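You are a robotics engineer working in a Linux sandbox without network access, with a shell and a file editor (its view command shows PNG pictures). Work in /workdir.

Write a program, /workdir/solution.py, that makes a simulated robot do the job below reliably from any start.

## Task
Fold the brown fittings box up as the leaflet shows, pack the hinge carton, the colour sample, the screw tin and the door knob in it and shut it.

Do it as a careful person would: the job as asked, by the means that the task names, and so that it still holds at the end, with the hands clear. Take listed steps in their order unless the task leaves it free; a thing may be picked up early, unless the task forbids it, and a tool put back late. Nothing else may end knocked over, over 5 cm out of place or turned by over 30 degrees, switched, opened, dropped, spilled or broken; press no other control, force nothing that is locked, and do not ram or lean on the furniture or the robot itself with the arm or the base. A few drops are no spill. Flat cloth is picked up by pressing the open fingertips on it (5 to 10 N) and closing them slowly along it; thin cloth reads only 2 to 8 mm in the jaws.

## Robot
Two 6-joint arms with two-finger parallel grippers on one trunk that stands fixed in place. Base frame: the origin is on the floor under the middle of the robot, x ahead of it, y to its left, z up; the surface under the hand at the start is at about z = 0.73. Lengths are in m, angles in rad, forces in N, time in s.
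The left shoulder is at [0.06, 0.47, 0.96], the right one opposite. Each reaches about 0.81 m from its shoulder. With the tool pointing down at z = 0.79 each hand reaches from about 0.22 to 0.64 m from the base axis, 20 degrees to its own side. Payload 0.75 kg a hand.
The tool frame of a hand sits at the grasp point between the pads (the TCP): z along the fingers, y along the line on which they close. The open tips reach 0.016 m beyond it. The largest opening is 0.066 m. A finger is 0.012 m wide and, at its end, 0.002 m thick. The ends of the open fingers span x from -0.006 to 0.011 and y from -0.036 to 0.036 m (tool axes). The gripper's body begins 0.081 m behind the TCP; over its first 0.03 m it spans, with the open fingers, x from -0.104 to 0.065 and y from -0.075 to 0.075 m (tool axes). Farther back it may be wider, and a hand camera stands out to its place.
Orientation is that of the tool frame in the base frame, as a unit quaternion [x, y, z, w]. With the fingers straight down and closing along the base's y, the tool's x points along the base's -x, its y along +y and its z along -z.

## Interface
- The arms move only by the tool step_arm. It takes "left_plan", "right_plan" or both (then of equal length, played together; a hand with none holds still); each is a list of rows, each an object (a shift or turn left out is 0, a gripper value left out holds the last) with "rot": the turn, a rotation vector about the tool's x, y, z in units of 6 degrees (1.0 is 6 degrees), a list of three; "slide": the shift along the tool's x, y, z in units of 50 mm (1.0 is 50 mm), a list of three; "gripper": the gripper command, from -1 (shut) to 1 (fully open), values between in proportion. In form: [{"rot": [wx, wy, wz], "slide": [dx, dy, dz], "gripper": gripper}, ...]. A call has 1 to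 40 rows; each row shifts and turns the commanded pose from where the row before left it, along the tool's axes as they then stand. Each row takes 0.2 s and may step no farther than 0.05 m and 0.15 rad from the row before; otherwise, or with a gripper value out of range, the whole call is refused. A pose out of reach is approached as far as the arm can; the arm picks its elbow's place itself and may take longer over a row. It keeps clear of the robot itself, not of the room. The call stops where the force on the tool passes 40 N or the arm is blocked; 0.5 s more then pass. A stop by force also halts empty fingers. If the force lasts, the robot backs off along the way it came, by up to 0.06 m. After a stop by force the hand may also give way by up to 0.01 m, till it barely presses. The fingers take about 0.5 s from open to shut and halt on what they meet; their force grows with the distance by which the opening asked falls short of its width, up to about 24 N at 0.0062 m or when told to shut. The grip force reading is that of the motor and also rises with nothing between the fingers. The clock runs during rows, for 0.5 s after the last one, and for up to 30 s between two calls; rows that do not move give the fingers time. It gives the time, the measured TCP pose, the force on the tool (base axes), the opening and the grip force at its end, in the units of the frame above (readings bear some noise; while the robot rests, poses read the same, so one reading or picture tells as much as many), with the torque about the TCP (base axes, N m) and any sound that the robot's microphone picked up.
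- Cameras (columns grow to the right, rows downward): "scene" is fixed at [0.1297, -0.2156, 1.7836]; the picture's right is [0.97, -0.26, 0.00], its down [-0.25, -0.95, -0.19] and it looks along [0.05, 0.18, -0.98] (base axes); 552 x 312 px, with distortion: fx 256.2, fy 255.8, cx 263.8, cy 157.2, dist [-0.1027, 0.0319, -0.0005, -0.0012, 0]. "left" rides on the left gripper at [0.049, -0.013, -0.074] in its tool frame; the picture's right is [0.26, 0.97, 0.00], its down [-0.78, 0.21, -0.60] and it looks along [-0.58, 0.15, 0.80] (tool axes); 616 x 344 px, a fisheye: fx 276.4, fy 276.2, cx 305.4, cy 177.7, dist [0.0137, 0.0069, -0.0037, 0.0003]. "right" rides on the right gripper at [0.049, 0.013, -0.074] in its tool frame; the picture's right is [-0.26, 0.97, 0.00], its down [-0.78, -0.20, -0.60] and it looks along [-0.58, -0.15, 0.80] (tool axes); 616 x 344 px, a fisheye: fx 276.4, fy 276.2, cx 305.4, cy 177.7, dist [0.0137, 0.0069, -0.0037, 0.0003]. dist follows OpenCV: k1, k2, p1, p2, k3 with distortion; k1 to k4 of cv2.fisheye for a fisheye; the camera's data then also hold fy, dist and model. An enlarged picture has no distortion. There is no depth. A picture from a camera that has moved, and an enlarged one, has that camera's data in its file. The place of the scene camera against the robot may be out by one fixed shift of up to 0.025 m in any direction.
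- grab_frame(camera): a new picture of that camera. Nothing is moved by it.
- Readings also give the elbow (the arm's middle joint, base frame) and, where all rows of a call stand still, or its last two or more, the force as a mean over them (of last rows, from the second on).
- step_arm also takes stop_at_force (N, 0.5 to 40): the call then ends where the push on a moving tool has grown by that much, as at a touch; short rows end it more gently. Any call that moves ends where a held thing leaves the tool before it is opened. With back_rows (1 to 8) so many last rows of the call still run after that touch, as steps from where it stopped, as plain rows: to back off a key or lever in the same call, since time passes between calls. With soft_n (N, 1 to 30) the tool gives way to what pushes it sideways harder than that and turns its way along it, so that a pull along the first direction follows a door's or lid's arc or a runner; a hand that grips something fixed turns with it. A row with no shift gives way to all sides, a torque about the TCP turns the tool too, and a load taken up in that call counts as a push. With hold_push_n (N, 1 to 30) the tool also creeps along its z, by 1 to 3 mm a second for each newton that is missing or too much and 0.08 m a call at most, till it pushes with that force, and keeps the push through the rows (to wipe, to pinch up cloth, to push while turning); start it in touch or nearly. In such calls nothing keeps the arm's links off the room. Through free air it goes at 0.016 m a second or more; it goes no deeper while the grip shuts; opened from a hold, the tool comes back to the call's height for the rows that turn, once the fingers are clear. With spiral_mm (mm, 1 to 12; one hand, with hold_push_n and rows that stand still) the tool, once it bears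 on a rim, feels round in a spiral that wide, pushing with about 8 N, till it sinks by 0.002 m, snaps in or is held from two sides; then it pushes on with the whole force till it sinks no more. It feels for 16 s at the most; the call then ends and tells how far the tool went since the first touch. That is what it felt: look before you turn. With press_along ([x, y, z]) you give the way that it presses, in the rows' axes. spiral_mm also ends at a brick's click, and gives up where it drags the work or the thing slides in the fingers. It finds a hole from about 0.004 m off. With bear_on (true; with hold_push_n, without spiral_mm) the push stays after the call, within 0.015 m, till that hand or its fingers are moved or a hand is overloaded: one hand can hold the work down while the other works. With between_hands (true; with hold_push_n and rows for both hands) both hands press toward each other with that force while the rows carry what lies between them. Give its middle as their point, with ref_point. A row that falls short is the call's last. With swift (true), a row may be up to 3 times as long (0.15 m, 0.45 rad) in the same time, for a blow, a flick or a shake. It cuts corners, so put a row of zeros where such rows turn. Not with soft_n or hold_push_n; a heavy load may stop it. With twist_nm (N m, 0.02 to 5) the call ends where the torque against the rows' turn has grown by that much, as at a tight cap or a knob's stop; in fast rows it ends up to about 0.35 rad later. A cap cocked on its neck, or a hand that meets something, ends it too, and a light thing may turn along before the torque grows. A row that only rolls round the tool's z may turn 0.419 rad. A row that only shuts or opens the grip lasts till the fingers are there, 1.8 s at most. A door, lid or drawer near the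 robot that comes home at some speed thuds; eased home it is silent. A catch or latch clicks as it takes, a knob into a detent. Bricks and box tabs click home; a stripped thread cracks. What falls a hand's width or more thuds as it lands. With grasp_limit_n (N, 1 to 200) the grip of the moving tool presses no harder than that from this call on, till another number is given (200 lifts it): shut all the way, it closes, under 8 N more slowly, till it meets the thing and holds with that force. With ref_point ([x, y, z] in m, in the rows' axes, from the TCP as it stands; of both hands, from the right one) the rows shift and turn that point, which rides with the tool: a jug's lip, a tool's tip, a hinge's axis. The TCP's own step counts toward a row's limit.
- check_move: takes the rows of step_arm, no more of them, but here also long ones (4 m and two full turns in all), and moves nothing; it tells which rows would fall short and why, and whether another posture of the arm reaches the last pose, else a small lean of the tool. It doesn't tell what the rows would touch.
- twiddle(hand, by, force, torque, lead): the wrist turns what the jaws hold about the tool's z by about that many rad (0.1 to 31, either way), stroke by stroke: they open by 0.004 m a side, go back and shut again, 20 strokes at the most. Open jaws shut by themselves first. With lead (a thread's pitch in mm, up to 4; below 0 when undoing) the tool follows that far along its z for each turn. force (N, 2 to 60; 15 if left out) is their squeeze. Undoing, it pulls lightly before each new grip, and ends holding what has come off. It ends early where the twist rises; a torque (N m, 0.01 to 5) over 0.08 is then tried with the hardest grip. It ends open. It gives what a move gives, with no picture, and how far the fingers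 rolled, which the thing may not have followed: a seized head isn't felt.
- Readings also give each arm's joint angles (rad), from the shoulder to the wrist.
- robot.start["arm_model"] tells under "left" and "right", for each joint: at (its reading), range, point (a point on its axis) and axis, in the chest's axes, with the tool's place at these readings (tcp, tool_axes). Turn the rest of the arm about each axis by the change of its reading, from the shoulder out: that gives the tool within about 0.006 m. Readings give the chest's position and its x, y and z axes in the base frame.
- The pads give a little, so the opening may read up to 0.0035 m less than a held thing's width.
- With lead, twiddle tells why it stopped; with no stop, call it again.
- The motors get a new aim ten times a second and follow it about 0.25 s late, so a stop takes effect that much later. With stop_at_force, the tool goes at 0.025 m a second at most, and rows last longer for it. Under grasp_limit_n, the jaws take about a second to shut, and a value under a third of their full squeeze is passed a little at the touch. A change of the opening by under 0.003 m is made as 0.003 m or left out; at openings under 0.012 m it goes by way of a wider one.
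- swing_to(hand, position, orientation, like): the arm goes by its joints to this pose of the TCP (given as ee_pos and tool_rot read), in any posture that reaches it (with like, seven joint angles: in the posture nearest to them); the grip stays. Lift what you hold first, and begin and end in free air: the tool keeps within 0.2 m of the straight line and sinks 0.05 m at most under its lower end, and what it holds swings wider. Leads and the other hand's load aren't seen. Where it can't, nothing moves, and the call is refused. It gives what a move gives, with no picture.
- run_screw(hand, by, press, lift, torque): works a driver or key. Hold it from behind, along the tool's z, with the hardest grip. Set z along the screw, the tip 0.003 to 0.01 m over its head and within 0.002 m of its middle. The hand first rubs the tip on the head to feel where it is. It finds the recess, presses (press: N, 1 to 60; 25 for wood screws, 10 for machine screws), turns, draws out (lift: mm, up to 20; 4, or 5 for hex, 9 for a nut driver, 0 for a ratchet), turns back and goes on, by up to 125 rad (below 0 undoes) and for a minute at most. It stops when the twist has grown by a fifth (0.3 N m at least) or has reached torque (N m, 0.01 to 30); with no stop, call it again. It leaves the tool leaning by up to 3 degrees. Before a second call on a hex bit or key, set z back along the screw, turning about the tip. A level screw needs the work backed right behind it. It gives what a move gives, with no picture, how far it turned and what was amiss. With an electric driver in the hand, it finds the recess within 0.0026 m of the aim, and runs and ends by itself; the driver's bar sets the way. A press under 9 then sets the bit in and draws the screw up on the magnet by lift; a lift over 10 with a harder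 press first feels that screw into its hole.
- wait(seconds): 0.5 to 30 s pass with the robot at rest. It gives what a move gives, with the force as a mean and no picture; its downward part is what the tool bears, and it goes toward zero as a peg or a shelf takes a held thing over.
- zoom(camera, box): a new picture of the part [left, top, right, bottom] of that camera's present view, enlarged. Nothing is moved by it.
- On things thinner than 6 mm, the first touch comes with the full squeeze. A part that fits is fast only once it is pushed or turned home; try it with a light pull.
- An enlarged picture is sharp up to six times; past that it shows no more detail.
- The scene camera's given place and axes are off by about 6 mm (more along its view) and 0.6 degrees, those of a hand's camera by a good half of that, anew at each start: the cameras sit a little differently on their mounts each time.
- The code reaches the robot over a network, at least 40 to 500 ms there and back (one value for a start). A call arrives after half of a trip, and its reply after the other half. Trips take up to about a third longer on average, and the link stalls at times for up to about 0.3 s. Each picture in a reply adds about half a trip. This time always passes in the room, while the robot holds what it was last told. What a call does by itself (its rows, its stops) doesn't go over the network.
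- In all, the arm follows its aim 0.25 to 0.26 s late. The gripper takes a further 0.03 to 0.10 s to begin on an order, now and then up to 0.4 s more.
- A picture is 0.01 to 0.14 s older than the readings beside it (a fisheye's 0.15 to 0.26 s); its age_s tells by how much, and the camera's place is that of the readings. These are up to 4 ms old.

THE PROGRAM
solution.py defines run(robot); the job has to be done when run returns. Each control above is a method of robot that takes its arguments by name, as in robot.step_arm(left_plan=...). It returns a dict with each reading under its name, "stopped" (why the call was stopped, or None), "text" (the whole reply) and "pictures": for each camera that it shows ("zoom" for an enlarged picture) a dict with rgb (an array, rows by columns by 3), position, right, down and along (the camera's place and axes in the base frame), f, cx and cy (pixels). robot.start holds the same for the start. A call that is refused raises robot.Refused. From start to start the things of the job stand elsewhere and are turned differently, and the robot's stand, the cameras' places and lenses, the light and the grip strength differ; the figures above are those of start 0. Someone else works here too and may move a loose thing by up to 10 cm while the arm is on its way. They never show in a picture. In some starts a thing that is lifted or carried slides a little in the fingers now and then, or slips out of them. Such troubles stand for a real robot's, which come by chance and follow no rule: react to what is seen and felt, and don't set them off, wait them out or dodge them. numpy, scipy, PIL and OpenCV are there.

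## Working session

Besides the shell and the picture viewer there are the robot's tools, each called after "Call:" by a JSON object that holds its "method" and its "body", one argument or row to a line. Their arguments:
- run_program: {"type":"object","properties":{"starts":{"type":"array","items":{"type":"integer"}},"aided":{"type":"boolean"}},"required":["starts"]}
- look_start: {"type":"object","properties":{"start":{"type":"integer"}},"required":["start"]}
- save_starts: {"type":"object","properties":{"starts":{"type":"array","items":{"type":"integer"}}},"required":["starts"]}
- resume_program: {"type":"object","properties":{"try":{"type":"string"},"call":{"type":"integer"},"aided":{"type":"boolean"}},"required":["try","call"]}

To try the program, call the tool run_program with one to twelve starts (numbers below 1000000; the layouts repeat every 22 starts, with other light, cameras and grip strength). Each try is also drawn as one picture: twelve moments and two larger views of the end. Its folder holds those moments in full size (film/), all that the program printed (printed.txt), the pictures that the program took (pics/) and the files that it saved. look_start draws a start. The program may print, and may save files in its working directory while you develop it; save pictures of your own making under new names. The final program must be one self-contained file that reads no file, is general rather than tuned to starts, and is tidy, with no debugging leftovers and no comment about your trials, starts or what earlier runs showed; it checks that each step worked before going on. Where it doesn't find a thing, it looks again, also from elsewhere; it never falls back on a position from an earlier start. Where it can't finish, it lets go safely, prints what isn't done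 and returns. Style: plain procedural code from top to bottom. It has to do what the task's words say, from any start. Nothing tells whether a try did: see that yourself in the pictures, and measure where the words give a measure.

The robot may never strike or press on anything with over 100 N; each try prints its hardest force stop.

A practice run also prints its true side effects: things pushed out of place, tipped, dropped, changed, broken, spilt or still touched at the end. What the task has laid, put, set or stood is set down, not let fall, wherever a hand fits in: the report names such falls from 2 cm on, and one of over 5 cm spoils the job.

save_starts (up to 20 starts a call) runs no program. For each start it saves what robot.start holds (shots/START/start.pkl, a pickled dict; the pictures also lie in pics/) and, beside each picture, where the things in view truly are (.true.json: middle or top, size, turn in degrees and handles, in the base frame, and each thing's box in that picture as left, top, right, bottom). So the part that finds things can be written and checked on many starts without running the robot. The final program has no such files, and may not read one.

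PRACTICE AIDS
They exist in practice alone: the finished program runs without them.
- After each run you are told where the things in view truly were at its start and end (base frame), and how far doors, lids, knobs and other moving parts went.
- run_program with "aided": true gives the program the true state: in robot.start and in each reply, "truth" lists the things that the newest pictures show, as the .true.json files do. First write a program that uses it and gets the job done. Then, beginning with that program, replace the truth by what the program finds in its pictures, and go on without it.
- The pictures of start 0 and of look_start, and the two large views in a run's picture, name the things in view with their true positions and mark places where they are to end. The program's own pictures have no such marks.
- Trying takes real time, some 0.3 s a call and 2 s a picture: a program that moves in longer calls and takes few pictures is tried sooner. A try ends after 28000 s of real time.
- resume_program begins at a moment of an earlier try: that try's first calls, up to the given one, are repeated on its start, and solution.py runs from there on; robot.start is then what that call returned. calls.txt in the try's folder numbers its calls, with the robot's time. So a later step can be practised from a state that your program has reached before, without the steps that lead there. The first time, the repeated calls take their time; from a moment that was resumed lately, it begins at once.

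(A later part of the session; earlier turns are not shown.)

```bash
cd /workdir; cat src/4_survey.py src/5_handle.py
```

```text
# ---------------------------------------------------------------- finding the box and calibrating

WORK_MIDDLE = np.array([440.0, 0.0, TABLE])

# Where each hand looks at its own end of the blank: u, v toward that end, distance, tilt, sway and twist.
CALIBRATION_VIEWS = ((0, 10, 330, 0, 5, 0), (-60, 30, 230, -10, -12, -60), (-50, 30, 230, 10, 0, -135),
                     (70, 30, 210, 20, 25, -70), (-20, 50, 200, 15, 45, 20), (70, 30, 220, 20, 15, 80),
                     (-60, 30, 210, 0, 10, 125), (-80, 40, 200, -15, 30, 40))


def begin(robot):
    ROBOT.update(link=robot, reading=robot.start, clicks=0)
    CAMERA["scene"] = {"error": np.zeros(6)}
    BOX.clear()
    PLACES.clear()
    for hand in HANDS:
        ARM[hand] = {"offsets": np.zeros(6)}
        restart_from_here(hand, OPEN)
        tool, camera = actual(hand), given_camera(robot.start["pictures"][hand])
        CAMERA[hand] = {"mount": Pose(tool.R.T @ (camera.p - tool.p), tool.R.T @ camera.R)}


def stand_aside(x=70, y=190):
    """Takes both hands back over the robot's stand, out of the scene camera's way."""
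    points = {hand: np.array([x, y * side_of(hand), 1010.0]) for hand in HANDS}
    move({hand: route(hand, Pose(point, natural(hand, point), OPEN), 260) for hand, point in points.items()})


def in_sight(distance):
    """The point of the tool's frame, at a distance from the hand's camera, that the fingers do not hide."""
    return np.array([49 - 0.36 * distance, 0, distance - 74])


def align_scene_camera(picture):
    """Corrects the scene camera so that it shows the blank where BOX has it."""
    given = given_camera(ROBOT["link"].start["pictures"]["scene"])
    fit_model([picture], dict(BOX), NAMES, {}, (20, 12, 8, 5, 3, 2), (0.01, 0.01, 0.01), (15, 0.6))
    CAMERA["scene"]["error"] = np.array([*(picture["position"] - given.p),
                                         *rotation_vector(picture["axes"] @ given.R.T)])


def find_blank():
    """Finds the flat blank with the scene camera."""
    for place in ((70, 190), (200, 480), (70, 190)):
        stand_aside(*place)
        box = {"centre": WORK_MIDDLE, "heading": 1.0, "angles": dict.fromkeys(NAMES[1:], 0.0)}
        box = search_box(zoom_on(WORK_MIDDLE + np.outer((1, -1), 330 * V), 260), box, 300, range(0, 360, 3))
        picture = zoom_on(np.vstack(outlines(box)), 45)
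        try:
            learn_colours(picture, box)
        except RuntimeError:
            continue
        fit_model([picture], box, NAMES, {}, (20, 12, 8, 5, 3), (30, 30, 5), (10, 0.3))
        if matches([picture], box, NAMES):
            BOX.update(box)
            return align_scene_camera(picture)
    raise RuntimeError("the flat box is not to be found")


def sighting(hand, first):
    """The hand camera's pose against the blank as its picture shows it, with a weighting. None if unclear."""
    picture, box = take(hand), dict(BOX)
    if first:
        box = search_box(picture, box, 70, range(-8, 9, 2))
        learn_colours(picture, box)
    information = fit_model([picture], box, NAMES, {}, (30, 20, 12, 8, 5, 3, 2), (0.01, 0.01, 0.01), (15, 3))
    if not matches([picture], box, NAMES):
        return None
    covariance = np.linalg.inv(information[3:, 3:]) + np.diag(np.repeat((0.5, 0.12), 3) ** 2)
    back = turn(UP, -box["heading"])
    return (hand, picture["joints"], Pose(back @ (picture["position"] - box["centre"]), back @ picture["axes"]),
            np.linalg.cholesky(np.linalg.inv(covariance)).T)


def adjust_arms(sightings, box, mounts):
    """Finds the joint offsets, camera mounts and place of the blank that best explain the sightings."""
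    play = np.array([20, 20, 2] + ([0.015, 0.01, 0.015, 0.035, 0.035, 0.035] + [3] * 3 + [0.35] * 3) * 2)

    def unpacked(x):
        values = dict(zip(HANDS, (x * play)[3:].reshape(2, 12)))
        return (box["centre"] + (*(x * play)[:2], 0), box["heading"] + x[2] * play[2],
                {hand: (y[:6], Pose(mounts[hand].p + y[6:9], rotation(y[9:]) @ mounts[hand].R))
                 for hand, y in values.items()})

    def misfit(x):
        centre, heading, arms = unpacked(x)
        errors, ahead = [x], turn(UP, heading)
        for hand, q, seen, weighting in sightings:
            camera = hand_camera(hand, q, *arms[hand])
            error = weighting @ (*(camera.p - centre - ahead @ seen.p), *rotation_vector(camera.R @ (ahead @ seen.R).T))
            errors.append(error / (1 + error @ error / 25) ** 0.35)
        return np.concatenate(errors)

    centre, heading, arms = unpacked(least_squares(misfit, np.zeros(len(play)), ftol=1e-5).x)
    BOX.update(centre=centre, heading=heading)
    for hand, (offsets, mount) in arms.items():
        q = ARM[hand]["q"] + offsets - ARM[hand]["offsets"]
        ARM[hand].update(offsets=offsets, q=q, aim=forward(hand, q)._replace(width=aim(hand).width))
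        CAMERA[hand]["mount"] = mount


def calibration_pose(hand, u, v, distance, tilt, sway, twist):
    target = from_box((u, 110 + v if end_of(hand) > 0 else -230 - v, 0))
    R = natural(hand, target) @ turn(V, -tilt) @ turn(U, sway * side_of(hand)) @ turn(UP, twist * side_of(hand))
    return raised(hand, Pose(target - R @ in_sight(distance), R, OPEN), 80)


def calibrate():
    """Learns from views of the flat blank how far the arms and cameras lie from where they are read."""
    mounts = {hand: CAMERA[hand]["mount"] for hand in HANDS}
    for _ in range(3):
        find_blank()
        box, sightings = dict(BOX), []
        for view in CALIBRATION_VIEWS:
            poses = {hand: calibration_pose(hand, *view) for hand in HANDS}
            poses = {hand: pose for hand, pose in poses.items() if awkwardness(hand, pose) < 1}
            if poses:
                move({hand: route(hand, pose, 80) for hand, pose in poses.items()}, still=2)
                seen = [sighting(hand, all(s[0] != hand for s in sightings)) for hand in poses]
                sightings += filter(None, seen)
                adjust_arms(sightings, box, mounts)
        stand_aside()
        picture = zoom_on(np.vstack(outlines(box)), 45)
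        if matches([picture], box, NAMES) and all(sum(s[0] == hand for s in sightings) >= 5 for hand in HANDS):
            ahead = turn(UP, BOX["heading"] - box["heading"])
            picture.update(position=BOX["centre"] + ahead @ (picture["position"] - box["centre"]),
                           axes=ahead @ picture["axes"])
            return align_scene_camera(picture)
    raise RuntimeError("the cameras and arms cannot be brought to agree")


# ---------------------------------------------------------------- finding the things to pack

# Size, colour, gripping force, and the place in the box: away from the robot and toward its left.
Item = namedtuple("Item", "size colour force place")
ITEMS = {"hinge carton": Item((82, 46, 23), "blue", 10, (36, -25)),
         "colour sample": Item((66, 44, 18), "black", 10, (-36, -32)),
         "screw tin": Item((43, 43, 21), "red", 12, (-36, 36)),
         "door knob": Item((30, 30, 23), "brass", 12, (36, 42))}


def is_round(name):
    return ITEMS[name].size[0] == ITEMS[name].size[1]


def footprint(name, centre, heading):
    long, wide, _ = ITEMS[name].size
    if is_round(name):
        return centre + np.array([level(a) for a in range(0, 360, 20)]) * long / 2
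    return centre + np.array([(1, 1, 0), (-1, 1, 0), (-1, -1, 0), (1, -1, 0)]) * (long, wide, 0) / 2 @ turn(UP, -heading)


def likeness(colours, kind):
    """From 0 to 1, how far each of the colours is of the kind."""
    red, green, blue = cv2.split(colours)
    warm, yellow = (red - green) / (red + green + 8), (green - blue) / (green + blue + 8)
    cold = (blue - red) / (blue + red + 8)
    light = np.log(colours.mean(2) + 8)
    measure = {"blue": (cold - 0.08) / 0.12, "red": (warm - yellow - 0.08) / 0.1, "brass": (yellow - warm - 0.18) / 0.1,
               "black": np.minimum((np.percentile(light, 75) - light - 0.2) / 0.25, (0.2 - np.abs(cold)) / 0.06)}
    return np.clip(measure[kind], 0, 1)


def search_item(picture, name, middle, radius, cell):
    """The middle and heading of a thing within a radius of a point, and how well it matches there."""
    height, size = ITEMS[name].size[2], 75
    middle = np.array([*middle[:2], TABLE + height / 2])
    grid = plane_grid(middle, radius + size, cell)
    like = likeness(sampled(picture["colour"], project(picture, grid)), ITEMS[name].colour)
    allowed = (length(grid - middle) <= radius) & (grid[..., 0] > 190) & ~behind_arms(picture, grid)
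    best = (middle, 0.0, -1.0)
    for heading in [0] if is_round(name) else np.arange(0, 180, 3 * cell):
        layers = [footprint(name, middle + UP * height * t, heading) for t in np.linspace(-0.5, 0.5, 5)]
        mask = shadow_mask(picture, layers, middle, size, cell)
        rim = mask & grown(1 - mask, 9 / cell)
        score = mean_under(like, rim) - mean_under(like, grown(mask, 9 / cell) - mask)
        if ITEMS[name].colour == "black":  # it bears a white label
            label = shadow_mask(picture, [middle + (layers[-1] - middle) * (0.35, 0.35, 1)], middle, size, cell)
            score -= 0.3 * mean_under(like, label)
        score = np.where(allowed, score, -1)
        if score.max() > best[2]:
            best = grid.reshape(-1, 3)[score.argmax()], float(heading), score.max()
    return best


def spot_item(picture, name, middle, radius):
    """Notes in PLACES where the picture shows the thing, if it does."""
    rough = search_item(picture, name, middle, radius, 3)[0]
    centre, heading, score = search_item(picture, name, rough, 12, 1)
    if score > 0.45:
        PLACES[name] = centre, heading
    return score > 0.45


def survey(names):
    """Looks for things all over the table: with the scene camera, then from elsewhere with the hands'."""
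    stand_aside()
    missing = list(names)
    for y in (300, -370, 0):
        middle = WORK_MIDDLE + y * V
        picture = zoom_on(middle[None], 300) if missing else None
        missing = [name for name in missing if not spot_item(picture, name, middle, 310)]
    for y, x in itertools.product((400, 150, -150, -450), (330, 550)):
        if missing:
            hand, middle = HANDS[y < 0], np.array([x, y, TABLE])
            R = natural(hand, middle)
            move({hand: route(hand, raised(hand, Pose(middle - R @ in_sight(400), R, OPEN), 260), 260)}, still=2)
            picture = take(hand)
            missing = [name for name in missing if not spot_item(picture, name, middle, 220)]
            stand_aside()
    if missing:
        raise RuntimeError(f"not to be found: {', '.join(missing)}")


# ---------------------------------------------------------------- carrying things

HAND_BLOCKS = np.array([[-120, -75, -145, 68, 75, -70], [-28, -63, -70, 28, 63, -35], [-15, -47, -35, 15, 47, 16]])
HANDS_ROOM = np.array([(-75, 350, 0), (-160, 60, 0), (-160, -60, 0), (160, -60, 0), (160, 60, 0), (110, 350, 0)])
FROM_ABOVE = {"position": WORK_MIDDLE + 1e6 * UP}


def work_place():
    """The box as it lies best for both hands."""
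    sign = np.sign(sin(BOX["heading"]))
    return {**BOX, "centre": np.array([392, 36 * sign, TABLE]), "heading": 92 * sign}


def on_the_way(share):
    goal = work_place()
    return {**BOX, "centre": BOX["centre"] + share * (goal["centre"] - BOX["centre"]),
            "heading": BOX["heading"] + share * wrapped(goal["heading"] - BOX["heading"])}


def room_left(points):
    """How far points lie from the part of the table that the box and the hands will sweep."""
    polygons = [outline for share in np.linspace(0, 1, 15) for outline in outlines(on_the_way(share))]
    mask = shadow_mask(FROM_ABOVE, polygons + [from_box(HANDS_ROOM, work_place())], WORK_MIDDLE, 700, 5)
    cells = np.clip(np.round((points - WORK_MIDDLE)[..., :2] / 5 + 140), 0, 280).astype(int)
    return 5 * cv2.distanceTransform(1 - mask, cv2.DIST_L2, 5)[cells[..., 1], cells[..., 0]]


def half_size(name):
    return length(footprint(name, np.zeros(3), 0)).max()


def obstacles(name):
    """Points on the raised panels of the box and on the other things."""
    corners = [np.linspace(outline, np.roll(outline, 1, axis=0), 8).reshape(-1, 3) for outline in outlines(BOX)]
    points = np.vstack(corners + [footprint(thing, *PLACES[thing]) for thing in PLACES if thing != name])
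    return points[points[:, 2] > TABLE + 8]


def crowding(pose, points):
    """Grows from 0 as the open hand comes near any of the points or the table, or reaches beyond the work."""
    local = ((points - pose.p) @ pose.R)[:, None]
    outside = np.maximum(HAND_BLOCKS[:, :3] - local, local - HAND_BLOCKS[:, 3:]).max(2)
    body = HAND_CORNERS @ pose.R.T + pose.p
    return (max(0, 15 - outside.min(initial=15)) / 8 + max(0, TABLE + 35 - body[:, 2].min()) / 4
            + max(0, body[:, 0].max() - 650) / 40)


def grasp_pose(centre, heading, tilt, floor=TABLE):
    """Jaws round a thing, closing across the heading and leaning along it."""
    R = frame(level(heading) * sin(tilt) - UP * cos(tilt), level(heading))
    return Pose(np.array([*centre[:2], floor + 4 + 6 * (abs(sin(tilt)) + cos(tilt))]) - 10 * R[:, 2], R)


def plan_carry(name, goal, goal_headings, floor, most_tilt):
    """The hand, its heading and tilt at the thing, and its pose at the goal that are least awkward."""
    centre, heading = PLACES[name]
    points, plans = obstacles(name), []
    for hand, tilt in itertools.product(HANDS, range(-most_tilt, most_tilt + 1, 5)):
        picks = {h: grasp_pose(centre, h, tilt) for h in heading + np.arange(0, 360, 20 if is_round(name) else 180)}
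        costs = {h: awkwardness(hand, pose) + crowding(pose, points) + abs(inverse(hand, pose)[5]) / 20
                 for h, pose in picks.items()}
        best = min(costs, key=costs.get)
        for pose in (grasp_pose(goal, h, tilt, floor) for h in goal_headings):
            cost = awkwardness(hand, pose) + abs(inverse(hand, pose)[5]) / 20 + abs(tilt) / 50
            plans.append((costs[best] + cost + (floor == TABLE) * crowding(pose, points), hand, best, tilt, pose))
    return min(plans, key=lambda plan: plan[0])[1:]


def free_height(hand):
    """The height at which a hand passes over its end of the box."""
    names = carried_by("back wall") if end_of(hand) < 0 else ["far side", "near side", "inner wall"]
    return 45 + max(outline[:, 2].max() - TABLE for name, outline in zip(NAMES, outlines(BOX)) if name in names)


def holds(hand, name):
    return -7 < opening(hand) - ITEMS[name].size[1] < 5


def pick_up(name, hand, heading, tilt):
    """Comes down on the thing, looking on the way, and grips it. False if it has to be planned anew."""
    for distance in (110, 45):
        before = PLACES[name]
        pose = within_reach(hand, backed(grasp_pose(before[0], heading, tilt), distance))._replace(width=OPEN)
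        move({hand: route(hand, pose, max(100, free_height(hand))) if distance > 100 else [pose]}, still=2)
        if not spot_item(take(hand), name, before[0], 130):
            raise RuntimeError(f"the {name} is not where it was")
        turned = wrapped(PLACES[name][1] - before[1], 180)
        if length(PLACES[name][0] - before[0]) > 25 or abs(turned) > 15:
            return False
        heading += turned
    pose = within_reach(hand, grasp_pose(PLACES[name][0], heading, tilt))
    move({hand: [backed(pose, 26)]}, pace=15, grasp_limit_n=ITEMS[name].force)
    settle(hand)
    move({hand: [pose]}, pace=7)
    grip(hand, 0, closing=OPEN, still=6)
    if not holds(hand, name):
        raise RuntimeError(f"the {name} was missed")
    return True


def set_down(name, hand, pose):
    """Carries the thing to the pose, lets go of it there and looks whether it stays."""
    height = free_height(hand)
    way = route(hand, within_reach(hand, above(pose, 60)), height)
    for part in (way[:1], way[1:], [above(pose, 12)]):
        move({hand: part}, pace=25)
        if not holds(hand, name):
            raise RuntimeError(f"the {name} slipped out of the fingers")
    settle(hand)
    move({hand: [pose._replace(force=-2 * UP)]}, pace=4, still=1)
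    grip(hand, min(OPEN, opening(hand) + 11), closing=5)
    move({hand: [above(pose, 60), within_reach(hand, backed(pose, 110))._replace(width=OPEN)]}, pace=20, still=2)
    goal = pose.p + 10 * pose.R[:, 2]
    if not spot_item(take(hand), name, goal, 30):
        raise RuntimeError(f"the {name} is not where it was put")


def free_spot(name):
    """The nearest bare place for a thing that is within easy reach and out of the way of the work."""
    stand_aside()
    centre, others = PLACES[name][0], [PLACES[thing][0] for thing in PLACES if thing != name]
    middle = np.array([420, 300 * np.sign(centre[1]), TABLE])
    picture, grid = zoom_on(middle[None], 260), plane_grid(middle, 260, 5)
    pixels = project(picture, grid)
    light = sampled(picture["light"], pixels)
    bare = np.abs(sampled(picture["brown"], pixels) - CAMERA["scene"]["table"]) < 0.08
    bare &= np.abs(light - np.median(light[bare])) < 0.3
    bare |= length(grid - centre) < half_size(name) + 15
    disc = np.uint8(length(plane_grid(np.zeros(3), half_size(name) + 15, 5)) < half_size(name) + 15)
    known = [point[1] for point in (*others, centre, *np.vstack(outlines(BOX)))]
    shortfalls = (half_size(name) + 25 - room_left(grid),
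                  half_size(name) + 65 - np.min([length(grid - point) for point in others], axis=0),
                  length((grid - shoulder(HANDS[int(centre[1] < 0)]))[..., :2]) - 570, 255 - grid[..., 0], grid[..., 0] - 590,
                  grid[..., 1] - max(320, *known), min(-420, *known) - grid[..., 1],
                  100 * (0.95 - mean_under(np.float32(bare), disc)))
    cost = np.maximum(0, shortfalls).sum(0) + length(grid - centre) / 30
    return grid.reshape(-1, 3)[cost.argmin()]


def park(name):
    goal = free_spot(name)
    hand, heading, tilt, pose = plan_carry(name, goal, range(0, 360, 30), TABLE, 45)
    if pick_up(name, hand, heading, tilt):
        set_down(name, hand, pose)
        move({hand: [raised(hand, aim(hand), 100)]})


def let_go():
    """Opens both hands where they are and lifts them clear."""
    move({hand: [actual(hand)._replace(width=min(OPEN, opening(hand) + 14))] for hand in HANDS}, closing=7, still=2)
    move({hand: [within_reach(hand, backed(aim(hand), 50)), raised(hand, backed(aim(hand), 50), 120)] for hand in HANDS},
         pace=15)


def clear_the_way():
    """Sets aside whatever lies where the box is to be folded."""
    for _ in range(10):
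        names = [name for name in ITEMS if room_left(PLACES[name][0]) < half_size(name) + 12]
        if not names:
            return
        try:
            park(names[0])
        except RuntimeError as trouble:
            print(f"{trouble}; looking again")
            let_go()
            survey(names[:1])
    raise RuntimeError("there is no room to fold the box")


# ---------------------------------------------------------------- keeping the box in place

def resting(hand):
    """Over the hand's end of the box, with its camera on it."""
    point = (-20, 235, 150) if end_of(hand) > 0 else (-20, -235, max(150, free_height(hand)))
    return at(point, upright(hand, 15), width=OPEN)


def rest(*hands):
    move({hand: route(hand, resting(hand), max(110, free_height(hand))) for hand in hands or HANDS}, still=2)


def out_of_place():
    goal = work_place()
    shift = goal["centre"] - BOX["centre"]
    return not (-20 < shift[0] < 12 and abs(shift[1]) < 22 and abs(wrapped(goal["heading"] - BOX["heading"])) < 5)


def dragging(hand, share, down=0, pull=0):
    """Shut fingertips on the base or the lid, so far along the box's way to its work place."""
    point, ahead = (from_box((0, 40 if end_of(hand) > 0 else -215, CARD), on_the_way(share + t)) for t in (0, 0.01))
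    pose = within_reach(hand, Pose(point + 16 * UP, natural(hand, point), 0, pull * unit(ahead - point) - down * UP))
    return pose._replace(p=pose.p + UP * 6 * length(pose.R[:2, 2]))


def drag_blank():
    """Slides the box to its work place under the fingertips of both hands."""
    move({hand: route(hand, above(dragging(hand, 0), 70)) for hand in HANDS}, still=2, grasp_limit_n=200)
    before = BOX["centre"]
    look()
    if length(BOX["centre"] - before) > 20:
        return
    move({hand: [above(dragging(hand, 0), 10)] for hand in HANDS})
    move({hand: [dragging(hand, 0), dragging(hand, 0, 12)] for hand in HANDS}, pace=4, still=1)
    way = {hand: length(dragging(hand, 1).p - dragging(hand, 0).p) for hand in HANDS}
    shares = steps(0, 1, int(max(way.values()) / 7) + 3)
    move({hand: [dragging(hand, share, 12, min(8, way[hand])) for share in shares] for hand in HANDS}, still=2)
    move({hand: [actual(hand)._replace(force=-2 * UP)] for hand in HANDS}, still=1)
    move({hand: [above(aim(hand), 12)] for hand in HANDS}, pace=6)
    BOX.update(work_place())
    rest()
    look()
```

```bash
cd /workdir; cat src/6_fold.py src/7_job.py
```

```text
# ---------------------------------------------------------------- folding

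def angle_of(*creases):
    return sum(BOX["angles"][crease] for crease in creases)


def holding(hand, u, v, pitch, roll):
    """Shut fingertips on a panel that lies on the table."""
    return within_reach(hand, at((u, v, CARD + 6 * sin(pitch + 10)), upright(hand, pitch, roll), width=0))


def hold_down(hand, pose, force):
    move({hand: [above(pose, 10)]})
    move({hand: [pose._replace(force=-2 * UP), pose._replace(force=-force * UP)]}, pace=4, still=1)


def lift_off(*hands):
    move({hand: [aim(hand)._replace(force=NO_FORCE), above(aim(hand), 12)] for hand in hands}, pace=6)


def come_close(poses, **options):
    """Brings the hands to their poses and looks whether the box still lies where it did."""
    before = from_box((0, 100, 0)), from_box((0, -100, 0))
    move({hand: route(hand, pose, max(100, free_height(hand))) for hand, pose in poses.items()}, still=2, **options)
    look()
    if max(length(from_box((0, 100, 0)) - before[0]), length(from_box((0, -100, 0)) - before[1])) > 20:
        raise RuntimeError("the box has moved")


def behind_edge(R, crease, outward, reach, anchor, angle, ahead=0, push=0, down=0):
    """The outer fingertip at the free edge of a panel that stands at an angle, pushing toward an anchor."""
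    point = crease + outward * (reach * cos(angle) + CARD / 2 * sin(angle) - ahead)
    return at(point + UP * reach * sin(angle), R, fingertip(R, outward, OPEN) + lowest_corner(R), OPEN,
              unit((*anchor, 0) - point) * push - UP * down)


def get_under(hand, panel, *creases):
    """Puts a fingertip under the edge of a panel, and tells at what height it reads the table.

    If the panel still lies flat, the fingertip first presses against its edge and takes it up by friction.
    """
    for _ in range(4):
        move({hand: [above(behind_edge(*panel, 0, -7), 8)]}, pace=15)
        settle(hand)
        move({hand: [behind_edge(*panel, 0, -7, 0, 4)]}, pace=4, still=1)
        table = whereabouts(hand, fingertip(panel[0], panel[2], OPEN) + lowest_corner(panel[0]))[2]
        bent = angle_of(*creases)
        if bent > 11:
            move({hand: [above(behind_edge(*panel, 0, -7), 3), above(behind_edge(*panel, bent), -3 * bent ** 0.5)]},
                 pace=10)
            return table
        move({hand: [behind_edge(*panel, 0, 0, push, down) for push, down in (
            (0, 7), (5, 9), (10, 10), (15, 10), (15, 10), (15, 10), (15, 7), (15, 5))]}, pace=3, still=1)
        move({hand: [behind_edge(*panel, angle, 0, push, down) for angle, push, down in (
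            (4, 15, 3), (12, 15, 1), (20, 15, 2), (30, 15, 3), (48, 13, 4))]}, pace=2, still=5)
        move({hand: [behind_edge(*panel, 48, -8), behind_edge(*panel, 25, -16)]}, pace=10, still=2)
        look({creases[0]: (0, 50)})
    raise RuntimeError(f"the {creases[0]} does not come up")


def fold_side(s):
    """Raises a side and presses it so far over that it springs back to upright."""
    name, pusher, holder = f"{SIDES[s]} side", hand_at(1), hand_at(-1)
    R = upright(pusher, 13 if s > 0 else 8, 4 * s)
    stay = (55, 0, 40, 12) if s < 0 else (-52, 0, 40, 0)
    panel = (R, np.array([91.5 * s, 55, 0]), s * U, 51, stay[:2])
    come_close({holder: above(holding(holder, *stay), 70), pusher: above(behind_edge(*panel, 0, -7), 70)},
               grasp_limit_n=200)
    hold_down(holder, holding(holder, *stay), 25)
    table = get_under(pusher, panel, name)
    R = upright(pusher, 10)
    part = fingertip(R, s * U, 50)
    way = [within_reach(pusher, at((s * (91.5 - inward), 55, z), R, part, 50))
           for inward, z in ((-12, 36), (4, 40), (20, 38), (31, 31), (37, 25), (39, 22))]
    move({pusher: way[:-1]}, pace=7)
    slant = np.array([-0.4 * s, 0, -0.92])
    for force in range(4, 29, 3):
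        move({pusher: [pressing(way[-1], force * slant)]}, still=2)
        u, _, z = whereabouts(pusher, part)
        if 180 - heading_of((91.5 - s * u, z - table - 2.8)) > 149:
            break
    move({pusher: [pressing(way[-1], 0.55 * force * slant)]})
    wait(12)
    move({pusher: [at((s * (91.5 - inward), 55, z), R, part) for inward, z in ((33, 30), (18, 40), (-5, 50), (-10, 90))]},
         pace=12)
    lift_off(holder)
    rest()
    look({name: (0, 110)}, *({f"{SIDES[s]} {end} ear": (-34, 4)} for end in ENDS.values()))


def on_ear(hand, s, angle, flipped, width, rise=0):
    """Jaws astride the ear at the hand's end of a side, with the ear turned in by the angle."""
    e = end_of(hand)
    R = spun(upright(hand, 0), UP, s * e * angle + 180 * flipped)
    return within_reach(hand, at((s * (91.5 - 36 * sin(angle)), e * (83.3 + 36 * cos(angle)), 38 + rise), R, width=width))


def wrist_twist(hand, poses):
    """The most that the last joint has to turn along a way."""
    q, most = inverse(hand, poses[0]), 0
    for pose in poses:
        q = inverse(hand, pose, q)
        most = max(most, abs(q[5]))
    return most


def fold_ear(s, e):
    """Grips an ear and turns it so far in that it springs back to square."""
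    name, hand, holder = f"{SIDES[s]} {ENDS[e]} ear", hand_at(e), hand_at(-e)
    first, top = max(-20, angle_of(name)), 150
    flipped = min((0, 1), key=lambda flip: 0.3 * flip + wrist_twist(
        hand, [on_ear(hand, s, angle, flip, 0) for angle in np.linspace(first, top, 20)]))
    come_close({holder: above(holding(holder, 0, -112 * e, 35, -10 * s), 70), hand: on_ear(hand, s, first, flipped, 46, 50)},
               grasp_limit_n=200)
    hold_down(holder, holding(holder, 0, -112 * e, 35, -10 * s), 20)
    move({hand: [on_ear(hand, s, first, flipped, 46, 25), on_ear(hand, s, first, flipped, 46)]}, pace=15)
    settle(hand)
    grip(hand, 0, closing=9)
    move({hand: [on_ear(hand, s, angle, flipped, 0) for angle in steps(first, top, 21)]})
    wait(10)
    move({hand: [on_ear(hand, s, angle, flipped, 0) for angle in steps(top, 90, 9)]
          + [on_ear(hand, s, 90, flipped, 30), on_ear(hand, s, 90, flipped, 30, 70)]}, closing=10)
    lift_off(holder)
    move({holder: route(holder, resting(holder)), hand: [aim(hand)._replace(width=OPEN)]}, still=2)
    look({name: (-30, 120)})


def hold_behind_front(hand, pose):
    holder = other(hand)
    come_close({holder: above(holding(holder, 0, -112, 35, -10), 70), hand: pose}, grasp_limit_n=200)
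    hold_down(holder, holding(holder, 0, -112, 35, -10), 25)


def look_at_front():
    lift_off(hand_at(-1))
    rest()
    look({"front wall": (0, 92), "wall top": (0, 100)}, {"inner wall": (0, 100)})


def bend_wall_top():
    """Raises the inner wall, so that the crease between front wall and wall top gives first."""
    hand, panel = hand_at(1), (across(4, 8), 137.6 * V, V, 56, (0, -112))
    hold_behind_front(hand, above(behind_edge(*panel, 0, -7), 70))
    get_under(hand, panel, "wall top", "inner wall", "front wall")
    move({hand: [behind_edge(*panel, 45, 15, 6, 3), behind_edge(*panel, 45, 34, 3, 2)]}, pace=6)
    wait(10)
    move({hand: [behind_edge(*panel, 45, -8), above(behind_edge(*panel, 45, -12), 50)]}, pace=12)
    look_at_front()


def on_inner_wall(front, top, width, along=31):
    """Jaws astride the inner wall, with the front wall and the wall top at these angles."""
    point = spot("inner wall", 0, 144.4 + along, {"front wall": front, "wall top": top})
    return at(point, across(90 - front - top - angle_of("inner wall")), width=width)


def raise_front():
    """Stands the front wall up by its inner wall, and lets it spring part of the way back."""
    hand, front, top = hand_at(1), angle_of("front wall"), angle_of("wall top")
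    hold_behind_front(hand, on_inner_wall(front, top, 44, 90))
    move({hand: [on_inner_wall(front, top, 44, 60), on_inner_wall(front, top, 44)]}, pace=15)
    grip(hand, 0, closing=15)
    move({hand: [on_inner_wall(angle, top, 0) for angle in steps(front, 78, 10)]})
    wait(3)
    move({hand: [on_inner_wall(angle, top, 0) for angle in steps(78, 35, 5)]
          + [on_inner_wall(35, top, 30), on_inner_wall(35, top, 30, 80)]}, closing=10)
    look_at_front()


def jaws(lower, upper, u=0, pitch=0, width=None):
    """The pose that has the fingertips at two points, each given as v and z."""
    span, middle = np.subtract(upper, lower), np.add(upper, lower) / 2
    return at((u, *middle), across(heading_of((-span[0], span[1])), pitch), width=length(span) if width is None else width)


def roll_front_over():
    """Stands the front wall against the ears, folds the inner wall down over them and presses its tabs home."""
    hand, presser = hand_at(1), hand_at(-1)
    hold_behind_front(hand, above(jaws((213, 19), (190, 52), 35, -10), 50))
    for pace, tips in ((20, (((213, 19), (190, 52)),)),
                       (8, (((163, 23), (140, 56)), ((138, 33), (115, 66)), ((94, 33), (69, 66)))),
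                       (5, (((89, 25), (52, 50)), ((88.5, 19), (50, 32)), ((88.5, 15), (50, 18)))),
                       (4, (((88.5, 12), (42, 16)), ((88.5, 10), (42, 11)), ((88.5, 12), (68, 13))))):
        move({hand: [jaws(lower, upper, 35, -10) for lower, upper in tips]}, pace=pace, turning=4, still=1)
    pinch = jaws((88.5, 12), (78.5, 12), 35, -10, 0)
    move({hand: [pinch]}, pace=4, closing=4, still=3)
    move({hand: [pressing(pinch, -10 * UP)]}, still=3)
    if opening(hand) < 11:
        move({hand: [pressing(pinch, -5 * UP)]}, still=3, grasp_limit_n=6)
        R, clicks = pointing((0.47, 0.65, -1), -V), ROBOT["clicks"]
        lift_off(presser)
        move({presser: route(presser, at((-60, 84, 70), R, width=0), 120)})
        settle(presser)
        move({presser: [at((-60, 84, 58), R)]}, pace=4)
        for force in (8, 16, 22, 28, 34):
            move({presser: [at((-60, 84, 58), R, force=-force * UP)]}, still=2)
            if ROBOT["clicks"] >= clicks + 2 and force > 20:
                break
        BOX["locked"] = ROBOT["clicks"] > clicks
        move({presser: [at((-60, 84, 58), R), at((-60, 84, 110), R)]}, pace=15)
    move({hand: [pinch._replace(width=40), above(pinch, 100)]}, pace=20, closing=5)
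    look_at_front()


def slope(angle):
    """The direction of a panel behind the box that has been raised by the angle."""
    return np.array([0, -cos(angle), sin(angle)])


def on_lid(back, lid, along, flap=0, beyond=0):
    """A point in the middle of the lid, or so far beyond its end on the flap."""
    return (0, -86.6, CARD / 2) + 51 * slope(back) + along * slope(back + lid) + beyond * slope(back + lid + flap)


def tipped(point, angle):
    """Where a point gets to when the box is tipped up about its front edge."""
    return 87.9 * V + turn(U, -angle) @ (np.asarray(point) - 87.9 * V)


def on_front_wall(width, tip=0, rise=0):
    return at(tipped((0, 83.2, 16 + rise), tip), across(tip), width=width)


def on_flap(back, lid, flap, width, beyond=22, tip=0, lean=0):
    point = tipped(on_lid(back, lid, 163, flap, beyond), tip)
    return within_reach(hand_at(-1), at(point, across(back + lid + flap + tip + lean - 90), width=width))


def grip_front_wall():
    hand = hand_at(1)
    come_close({hand: on_front_wall(34, rise=70)}, grasp_limit_n=200)
    move({hand: [on_front_wall(34, rise=45), on_front_wall(34)]}, pace=15)
    if not 4 < grip(hand, 0, closing=6) < 13:
        raise RuntimeError("the front wall was missed")


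def leave_front_wall():
    move({hand_at(1): [on_front_wall(0), on_front_wall(30), on_front_wall(30, rise=90)]}, closing=6)
    rest()


def carry_box():
    """Takes the box to its work place by its front wall."""
    hand = hand_at(1)
    grip_front_wall()
    move({hand: [on_front_wall(0, rise=1)]})
    BOX.update(work_place())
    move({hand: [on_front_wall(0, rise=1), on_front_wall(0)]}, pace=8, turning=2)
    settle(hand)
    leave_front_wall()
    look()


def raise_back():
    """Tips the box up till the flap can be gripped, and stands the back wall up by it."""
    front, back, tip = hand_at(1), hand_at(-1), 18
    wall, lid = angle_of("back wall"), angle_of("lid")
    if wall + lid < 15:
        wall, lid = wall - 3, lid - 2
    else:
        tip = 0
    grip_front_wall()
    move({back: route(back, above(on_flap(wall, lid, 0, 60, 80, tip, 10), 40))})
    move({front: [on_front_wall(0, angle) for angle in steps(0, tip, 6)]})
    move({back: [on_flap(wall, lid, 0, 60, beyond, tip, 10) for beyond in (80, 20)]}, pace=20)
    grip(back, 0)
    shares = steps(1, 0, 12)
    move({front: [on_front_wall(0, tip * t) for t in shares],
          back: [on_flap(30 + (wall - 30) * t, lid * t, 0, 0, 20, tip * t, 10 * t) for t in shares]}, pace=45)
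    move({back: [on_flap(angle, 0, 0, 0) for angle in steps(30, 90, 12)]})
    wait(8)
    move({back: [on_flap(angle, 0, 0, 0) for angle in steps(90, 52, 7)]
          + [on_flap(52, 0, 0, 40), on_flap(52, 0, 0, 40, 90)]}, closing=10)
    BOX["angles"] = {**BOX["angles"], "back wall": 40}
    leave_front_wall()
    look({"back wall": (0, 70), "lid": (-8, 12)})


def on_wing(s, angle, flip, width, back=0):
    """Jaws astride a wing, nearly along its crease, with the wing turned in by the angle."""
    along = slope(angle_of("back wall", "lid"))
    outward = s * U * cos(angle) + slope(angle_of("back wall", "lid") + 90) * sin(angle)
    z = -along * cos(15) - outward * sin(15)
    point = on_lid(angle_of("back wall"), angle_of("lid"), 124) + 87 * s * U + 32 * outward - back * z
    return at(point, pointing(z, outward * flip), width=width)


def fold_wing(s):
    """Grips a wing and turns it so far in that it springs back to square."""
    name, hand, top = f"{SIDES[s]} wing", hand_at(-1), 160
    first = angle_of(name)
    flip = min((1, -1), key=lambda f: wrist_twist(hand, [on_wing(s, a, f, 0) for a in steps(first, top, 20)]))
    grip_front_wall()
    move({hand_at(1): [pressing(on_front_wall(0, rise=-3), -8 * UP)]})
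    move({hand: route(hand, on_wing(s, first, flip, 50, 70), free_height(hand))}, still=2)
    look({"back wall": (angle_of("back wall") - 6, angle_of("back wall") + 6)})
    move({hand: [on_wing(s, first, flip, 50, back) for back in (60, 0)]}, pace=20)
    grip(hand, 0, closing=9)
    move({hand: [on_wing(s, angle, flip, 0) for angle in steps(first, top, 21)]})
    wait(10)
    move({hand: [on_wing(s, angle, flip, 0) for angle in steps(top, 88, 9)]
          + [on_wing(s, 88, flip, 26), on_wing(s, 88, flip, 26, 100)]}, closing=10)
    leave_front_wall()
    look({"back wall": (15, 60)}, {name: (0, 120)})


def fold_flap():
    """Turns the flap in, but not so far that it would no longer bear on the front wall."""
    hand, top = hand_at(-1), 105
    grip_front_wall()
    move({hand_at(1): [pressing(on_front_wall(0, rise=-3), -8 * UP)]})
    wall, lid, flap = angle_of("back wall"), angle_of("lid"), angle_of("flap")
    move({hand: route(hand, on_flap(wall, lid, flap, 50, 110), free_height(hand))})
    move({hand: [on_flap(wall, lid, flap - 6, 50, 24)]}, pace=20)
    grip(hand, 0, closing=9)
    low = 28 - lid
    move({hand: [on_flap(wall + (low - wall) * t, lid, flap + (top - flap) * t, 0, 24) for t in steps(0, 1, 14)]})
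    wait(10)
    move({hand: [on_flap(low + (wall - low) * t, lid, top + (62 - top) * t, 0, 24) for t in steps(0, 1, 7)]
          + [on_flap(wall, lid, 62, 30, 24), on_flap(wall, lid, 62, 30, 80)]}, closing=10)
    leave_front_wall()
    look({"back wall": (15, 60)}, {"flap": (0, 100)})


# ---------------------------------------------------------------- packing and shutting

def in_box(name):
    u, v, _ = to_box(PLACES[name][0])
    return abs(u) < 80 and -75 < v < 70


def pack(name):
    """Puts a thing into the box, by way of a nearer place if it can be reached only with a leaning hand."""
    u, leftward = ITEMS[name].place
    goal = from_box((u, leftward * end_of("left"), 0))
    hand, heading, tilt, pose = plan_carry(name, goal, (BOX["heading"], BOX["heading"] + 180), TABLE + CARD, 15)
    if awkwardness(hand, grasp_pose(PLACES[name][0], heading, tilt)) > 2:
        return park(name)
    if pick_up(name, hand, heading, tilt):
        set_down(name, hand, pose)
    rest(hand)
    look()


def against_front(hand, v, z):
    """Both open fingertips on the outside of the front wall."""
    return at((0, v + 4.6, z), upright(hand, 40), width=40)


def under_lid(back, lid, along, tilt, width, gap=0):
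    """The upper fingertip on the outer face of the lid."""
    R = across(-tilt)
    point = on_lid(back, lid, along) + slope(back + lid - 90) * (CARD / 2 + gap)
    return at(point, R, fingertip(R, V + UP, width + 2), width)


def astride_hinge(lid):
    """One fingertip behind the upright back wall and the other on the lid."""
    span = (on_lid(90, lid, 45) + slope(lid) * CARD / 2)[1:] - (-88, 34)
    return under_lid(90, lid, 45, heading_of(span), length(span) - 3)


def astride_flap(lid, flap, on_top, on_flap_by):
    """One fingertip on the lid and the other on the flap, each so far from the crease between them."""
    return jaws((on_lid(90, lid, 163, flap, on_flap_by) + slope(lid + flap) * CARD / 2)[1:],
                (on_lid(90, lid, 163 - on_top) + slope(lid) * CARD / 2)[1:])


def shut_lid():
    """One hand brings the lid over, the other tucks its flap in behind the front wall."""
    front, back = hand_at(1), hand_at(-1)
    first = angle_of("back wall", "lid")
    come_close({front: against_front(front, 110, 80), back: above(under_lid(first, 0, 250, 78, 20, 25), 60)},
               grasp_limit_n=200)
    move({front: [against_front(front, 110, 30), against_front(front, 88, 30)],
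          back: [under_lid(first, 0, 230, 78, 20, 25), under_lid(first, 0, 140, 78, 20, 15)]}, pace=20)
    shares = steps(0, 1, 11)
    move({back: [under_lid(first + (90 - first) * t, 0, 140 - 100 * t, 78 - 18 * t, 20 + 34 * t) for t in shares]})
    move({back: [under_lid(90, 66 * t, 40 + 5 * t, 60 - 18 * t, 54) for t in shares] + [astride_hinge(66)]})
    move({front: [against_front(front, 150, 40), against_front(front, 160, 130)]})
    pose = astride_flap(69, 45, 24, 39)
    move({front: route(front, above(pose, 45), 150)}, still=2)
    BOX["angles"] = {**BOX["angles"], "back wall": 88, "lid": 60}
    look({"back wall": (78, 94), "lid": (30, 80)})
    move({front: [pose]}, pace=8, still=1)
    move({front: [astride_flap(69, *grasp) for grasp in (
        (60, 24, 35), (70, 24, 31), (80, 24, 28), (90, 23, 25), (100, 23, 23), (108, 22, 22), (116, 22, 22))]},
         pace=8, closing=4, still=2)
    move({front: [astride_flap(lid, 114, 22, 22) for lid in (73, 76, 80)]}, pace=6)
    move({back: [pressing(astride_hinge(80), -2 * UP)]}, pace=6)
    move({front: [backed(aim(front), 70)]}, pace=8)
    move({back: [pressing(astride_hinge(lid), -force * UP) for lid, force in ((85, 2), (90, 2), (90, 9))]}, pace=4)
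    wait(12)
    move({back: [above(aim(back), 60)]}, pace=15)
    BOX["angles"] = {**BOX["angles"], "back wall": 88, "lid": 92, "flap": 85}
    rest()
    look({"back wall": (20, 92), "lid": (20, 100)})


# ---------------------------------------------------------------- the job

def bring_to_work_place():
    for _ in range(5):
        if not out_of_place():
            return
        if BOX.get("locked"):
            carry_box()
        else:
            clear_the_way()
            drag_blank()
    raise RuntimeError("the box cannot be brought within reach of both hands")


def fold(crease, least, step, *arguments):
    """Takes a step, again if need be, till the crease is seen to stand at least at that angle."""
    for _ in range(5):
        if angle_of(crease) < least:
            try:
                bring_to_work_place()
                step(*arguments)
            except RuntimeError as trouble:
                print(f"{trouble}; looking again")
                let_go()
                rest()
                look({crease: (0, 130)})
    if angle_of(crease) < least:
        raise RuntimeError(f"the {crease} does not stay folded")


def fold_box():
    for s in (-1, 1):
        fold(f"{SIDES[s]} side", 82, fold_side, s)
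    for e, s in itertools.product(ENDS, SIDES):
        fold(f"{SIDES[s]} {ENDS[e]} ear", 78, fold_ear, s, e)
    fold("wall top", 25, bend_wall_top)
    fold("front wall", 20, raise_front)
    fold("inner wall", 80, roll_front_over)
    fold("back wall", 22, raise_back)
    for s in SIDES:
        fold(f"{SIDES[s]} wing", 82, fold_wing, s)
    fold("flap", 45, fold_flap)


def pack_box():
    for name in ITEMS:
        for _ in range(7):
            if not in_box(name):
                try:
                    pack(name)
                except RuntimeError as trouble:
                    print(f"{trouble}; looking again")
                    let_go()
                    survey([name])
        if not in_box(name):
            raise RuntimeError(f"the {name} is not in the box")


def run(robot):
    begin(robot)
    try:
        calibrate()
        survey(ITEMS)
        clear_the_way()
        fold_box()
        pack_box()
        fold("lid", 84, shut_lid)
    except (RuntimeError, robot.Refused) as trouble:
        print(f"Not done: {trouble}.")
        let_go()
```

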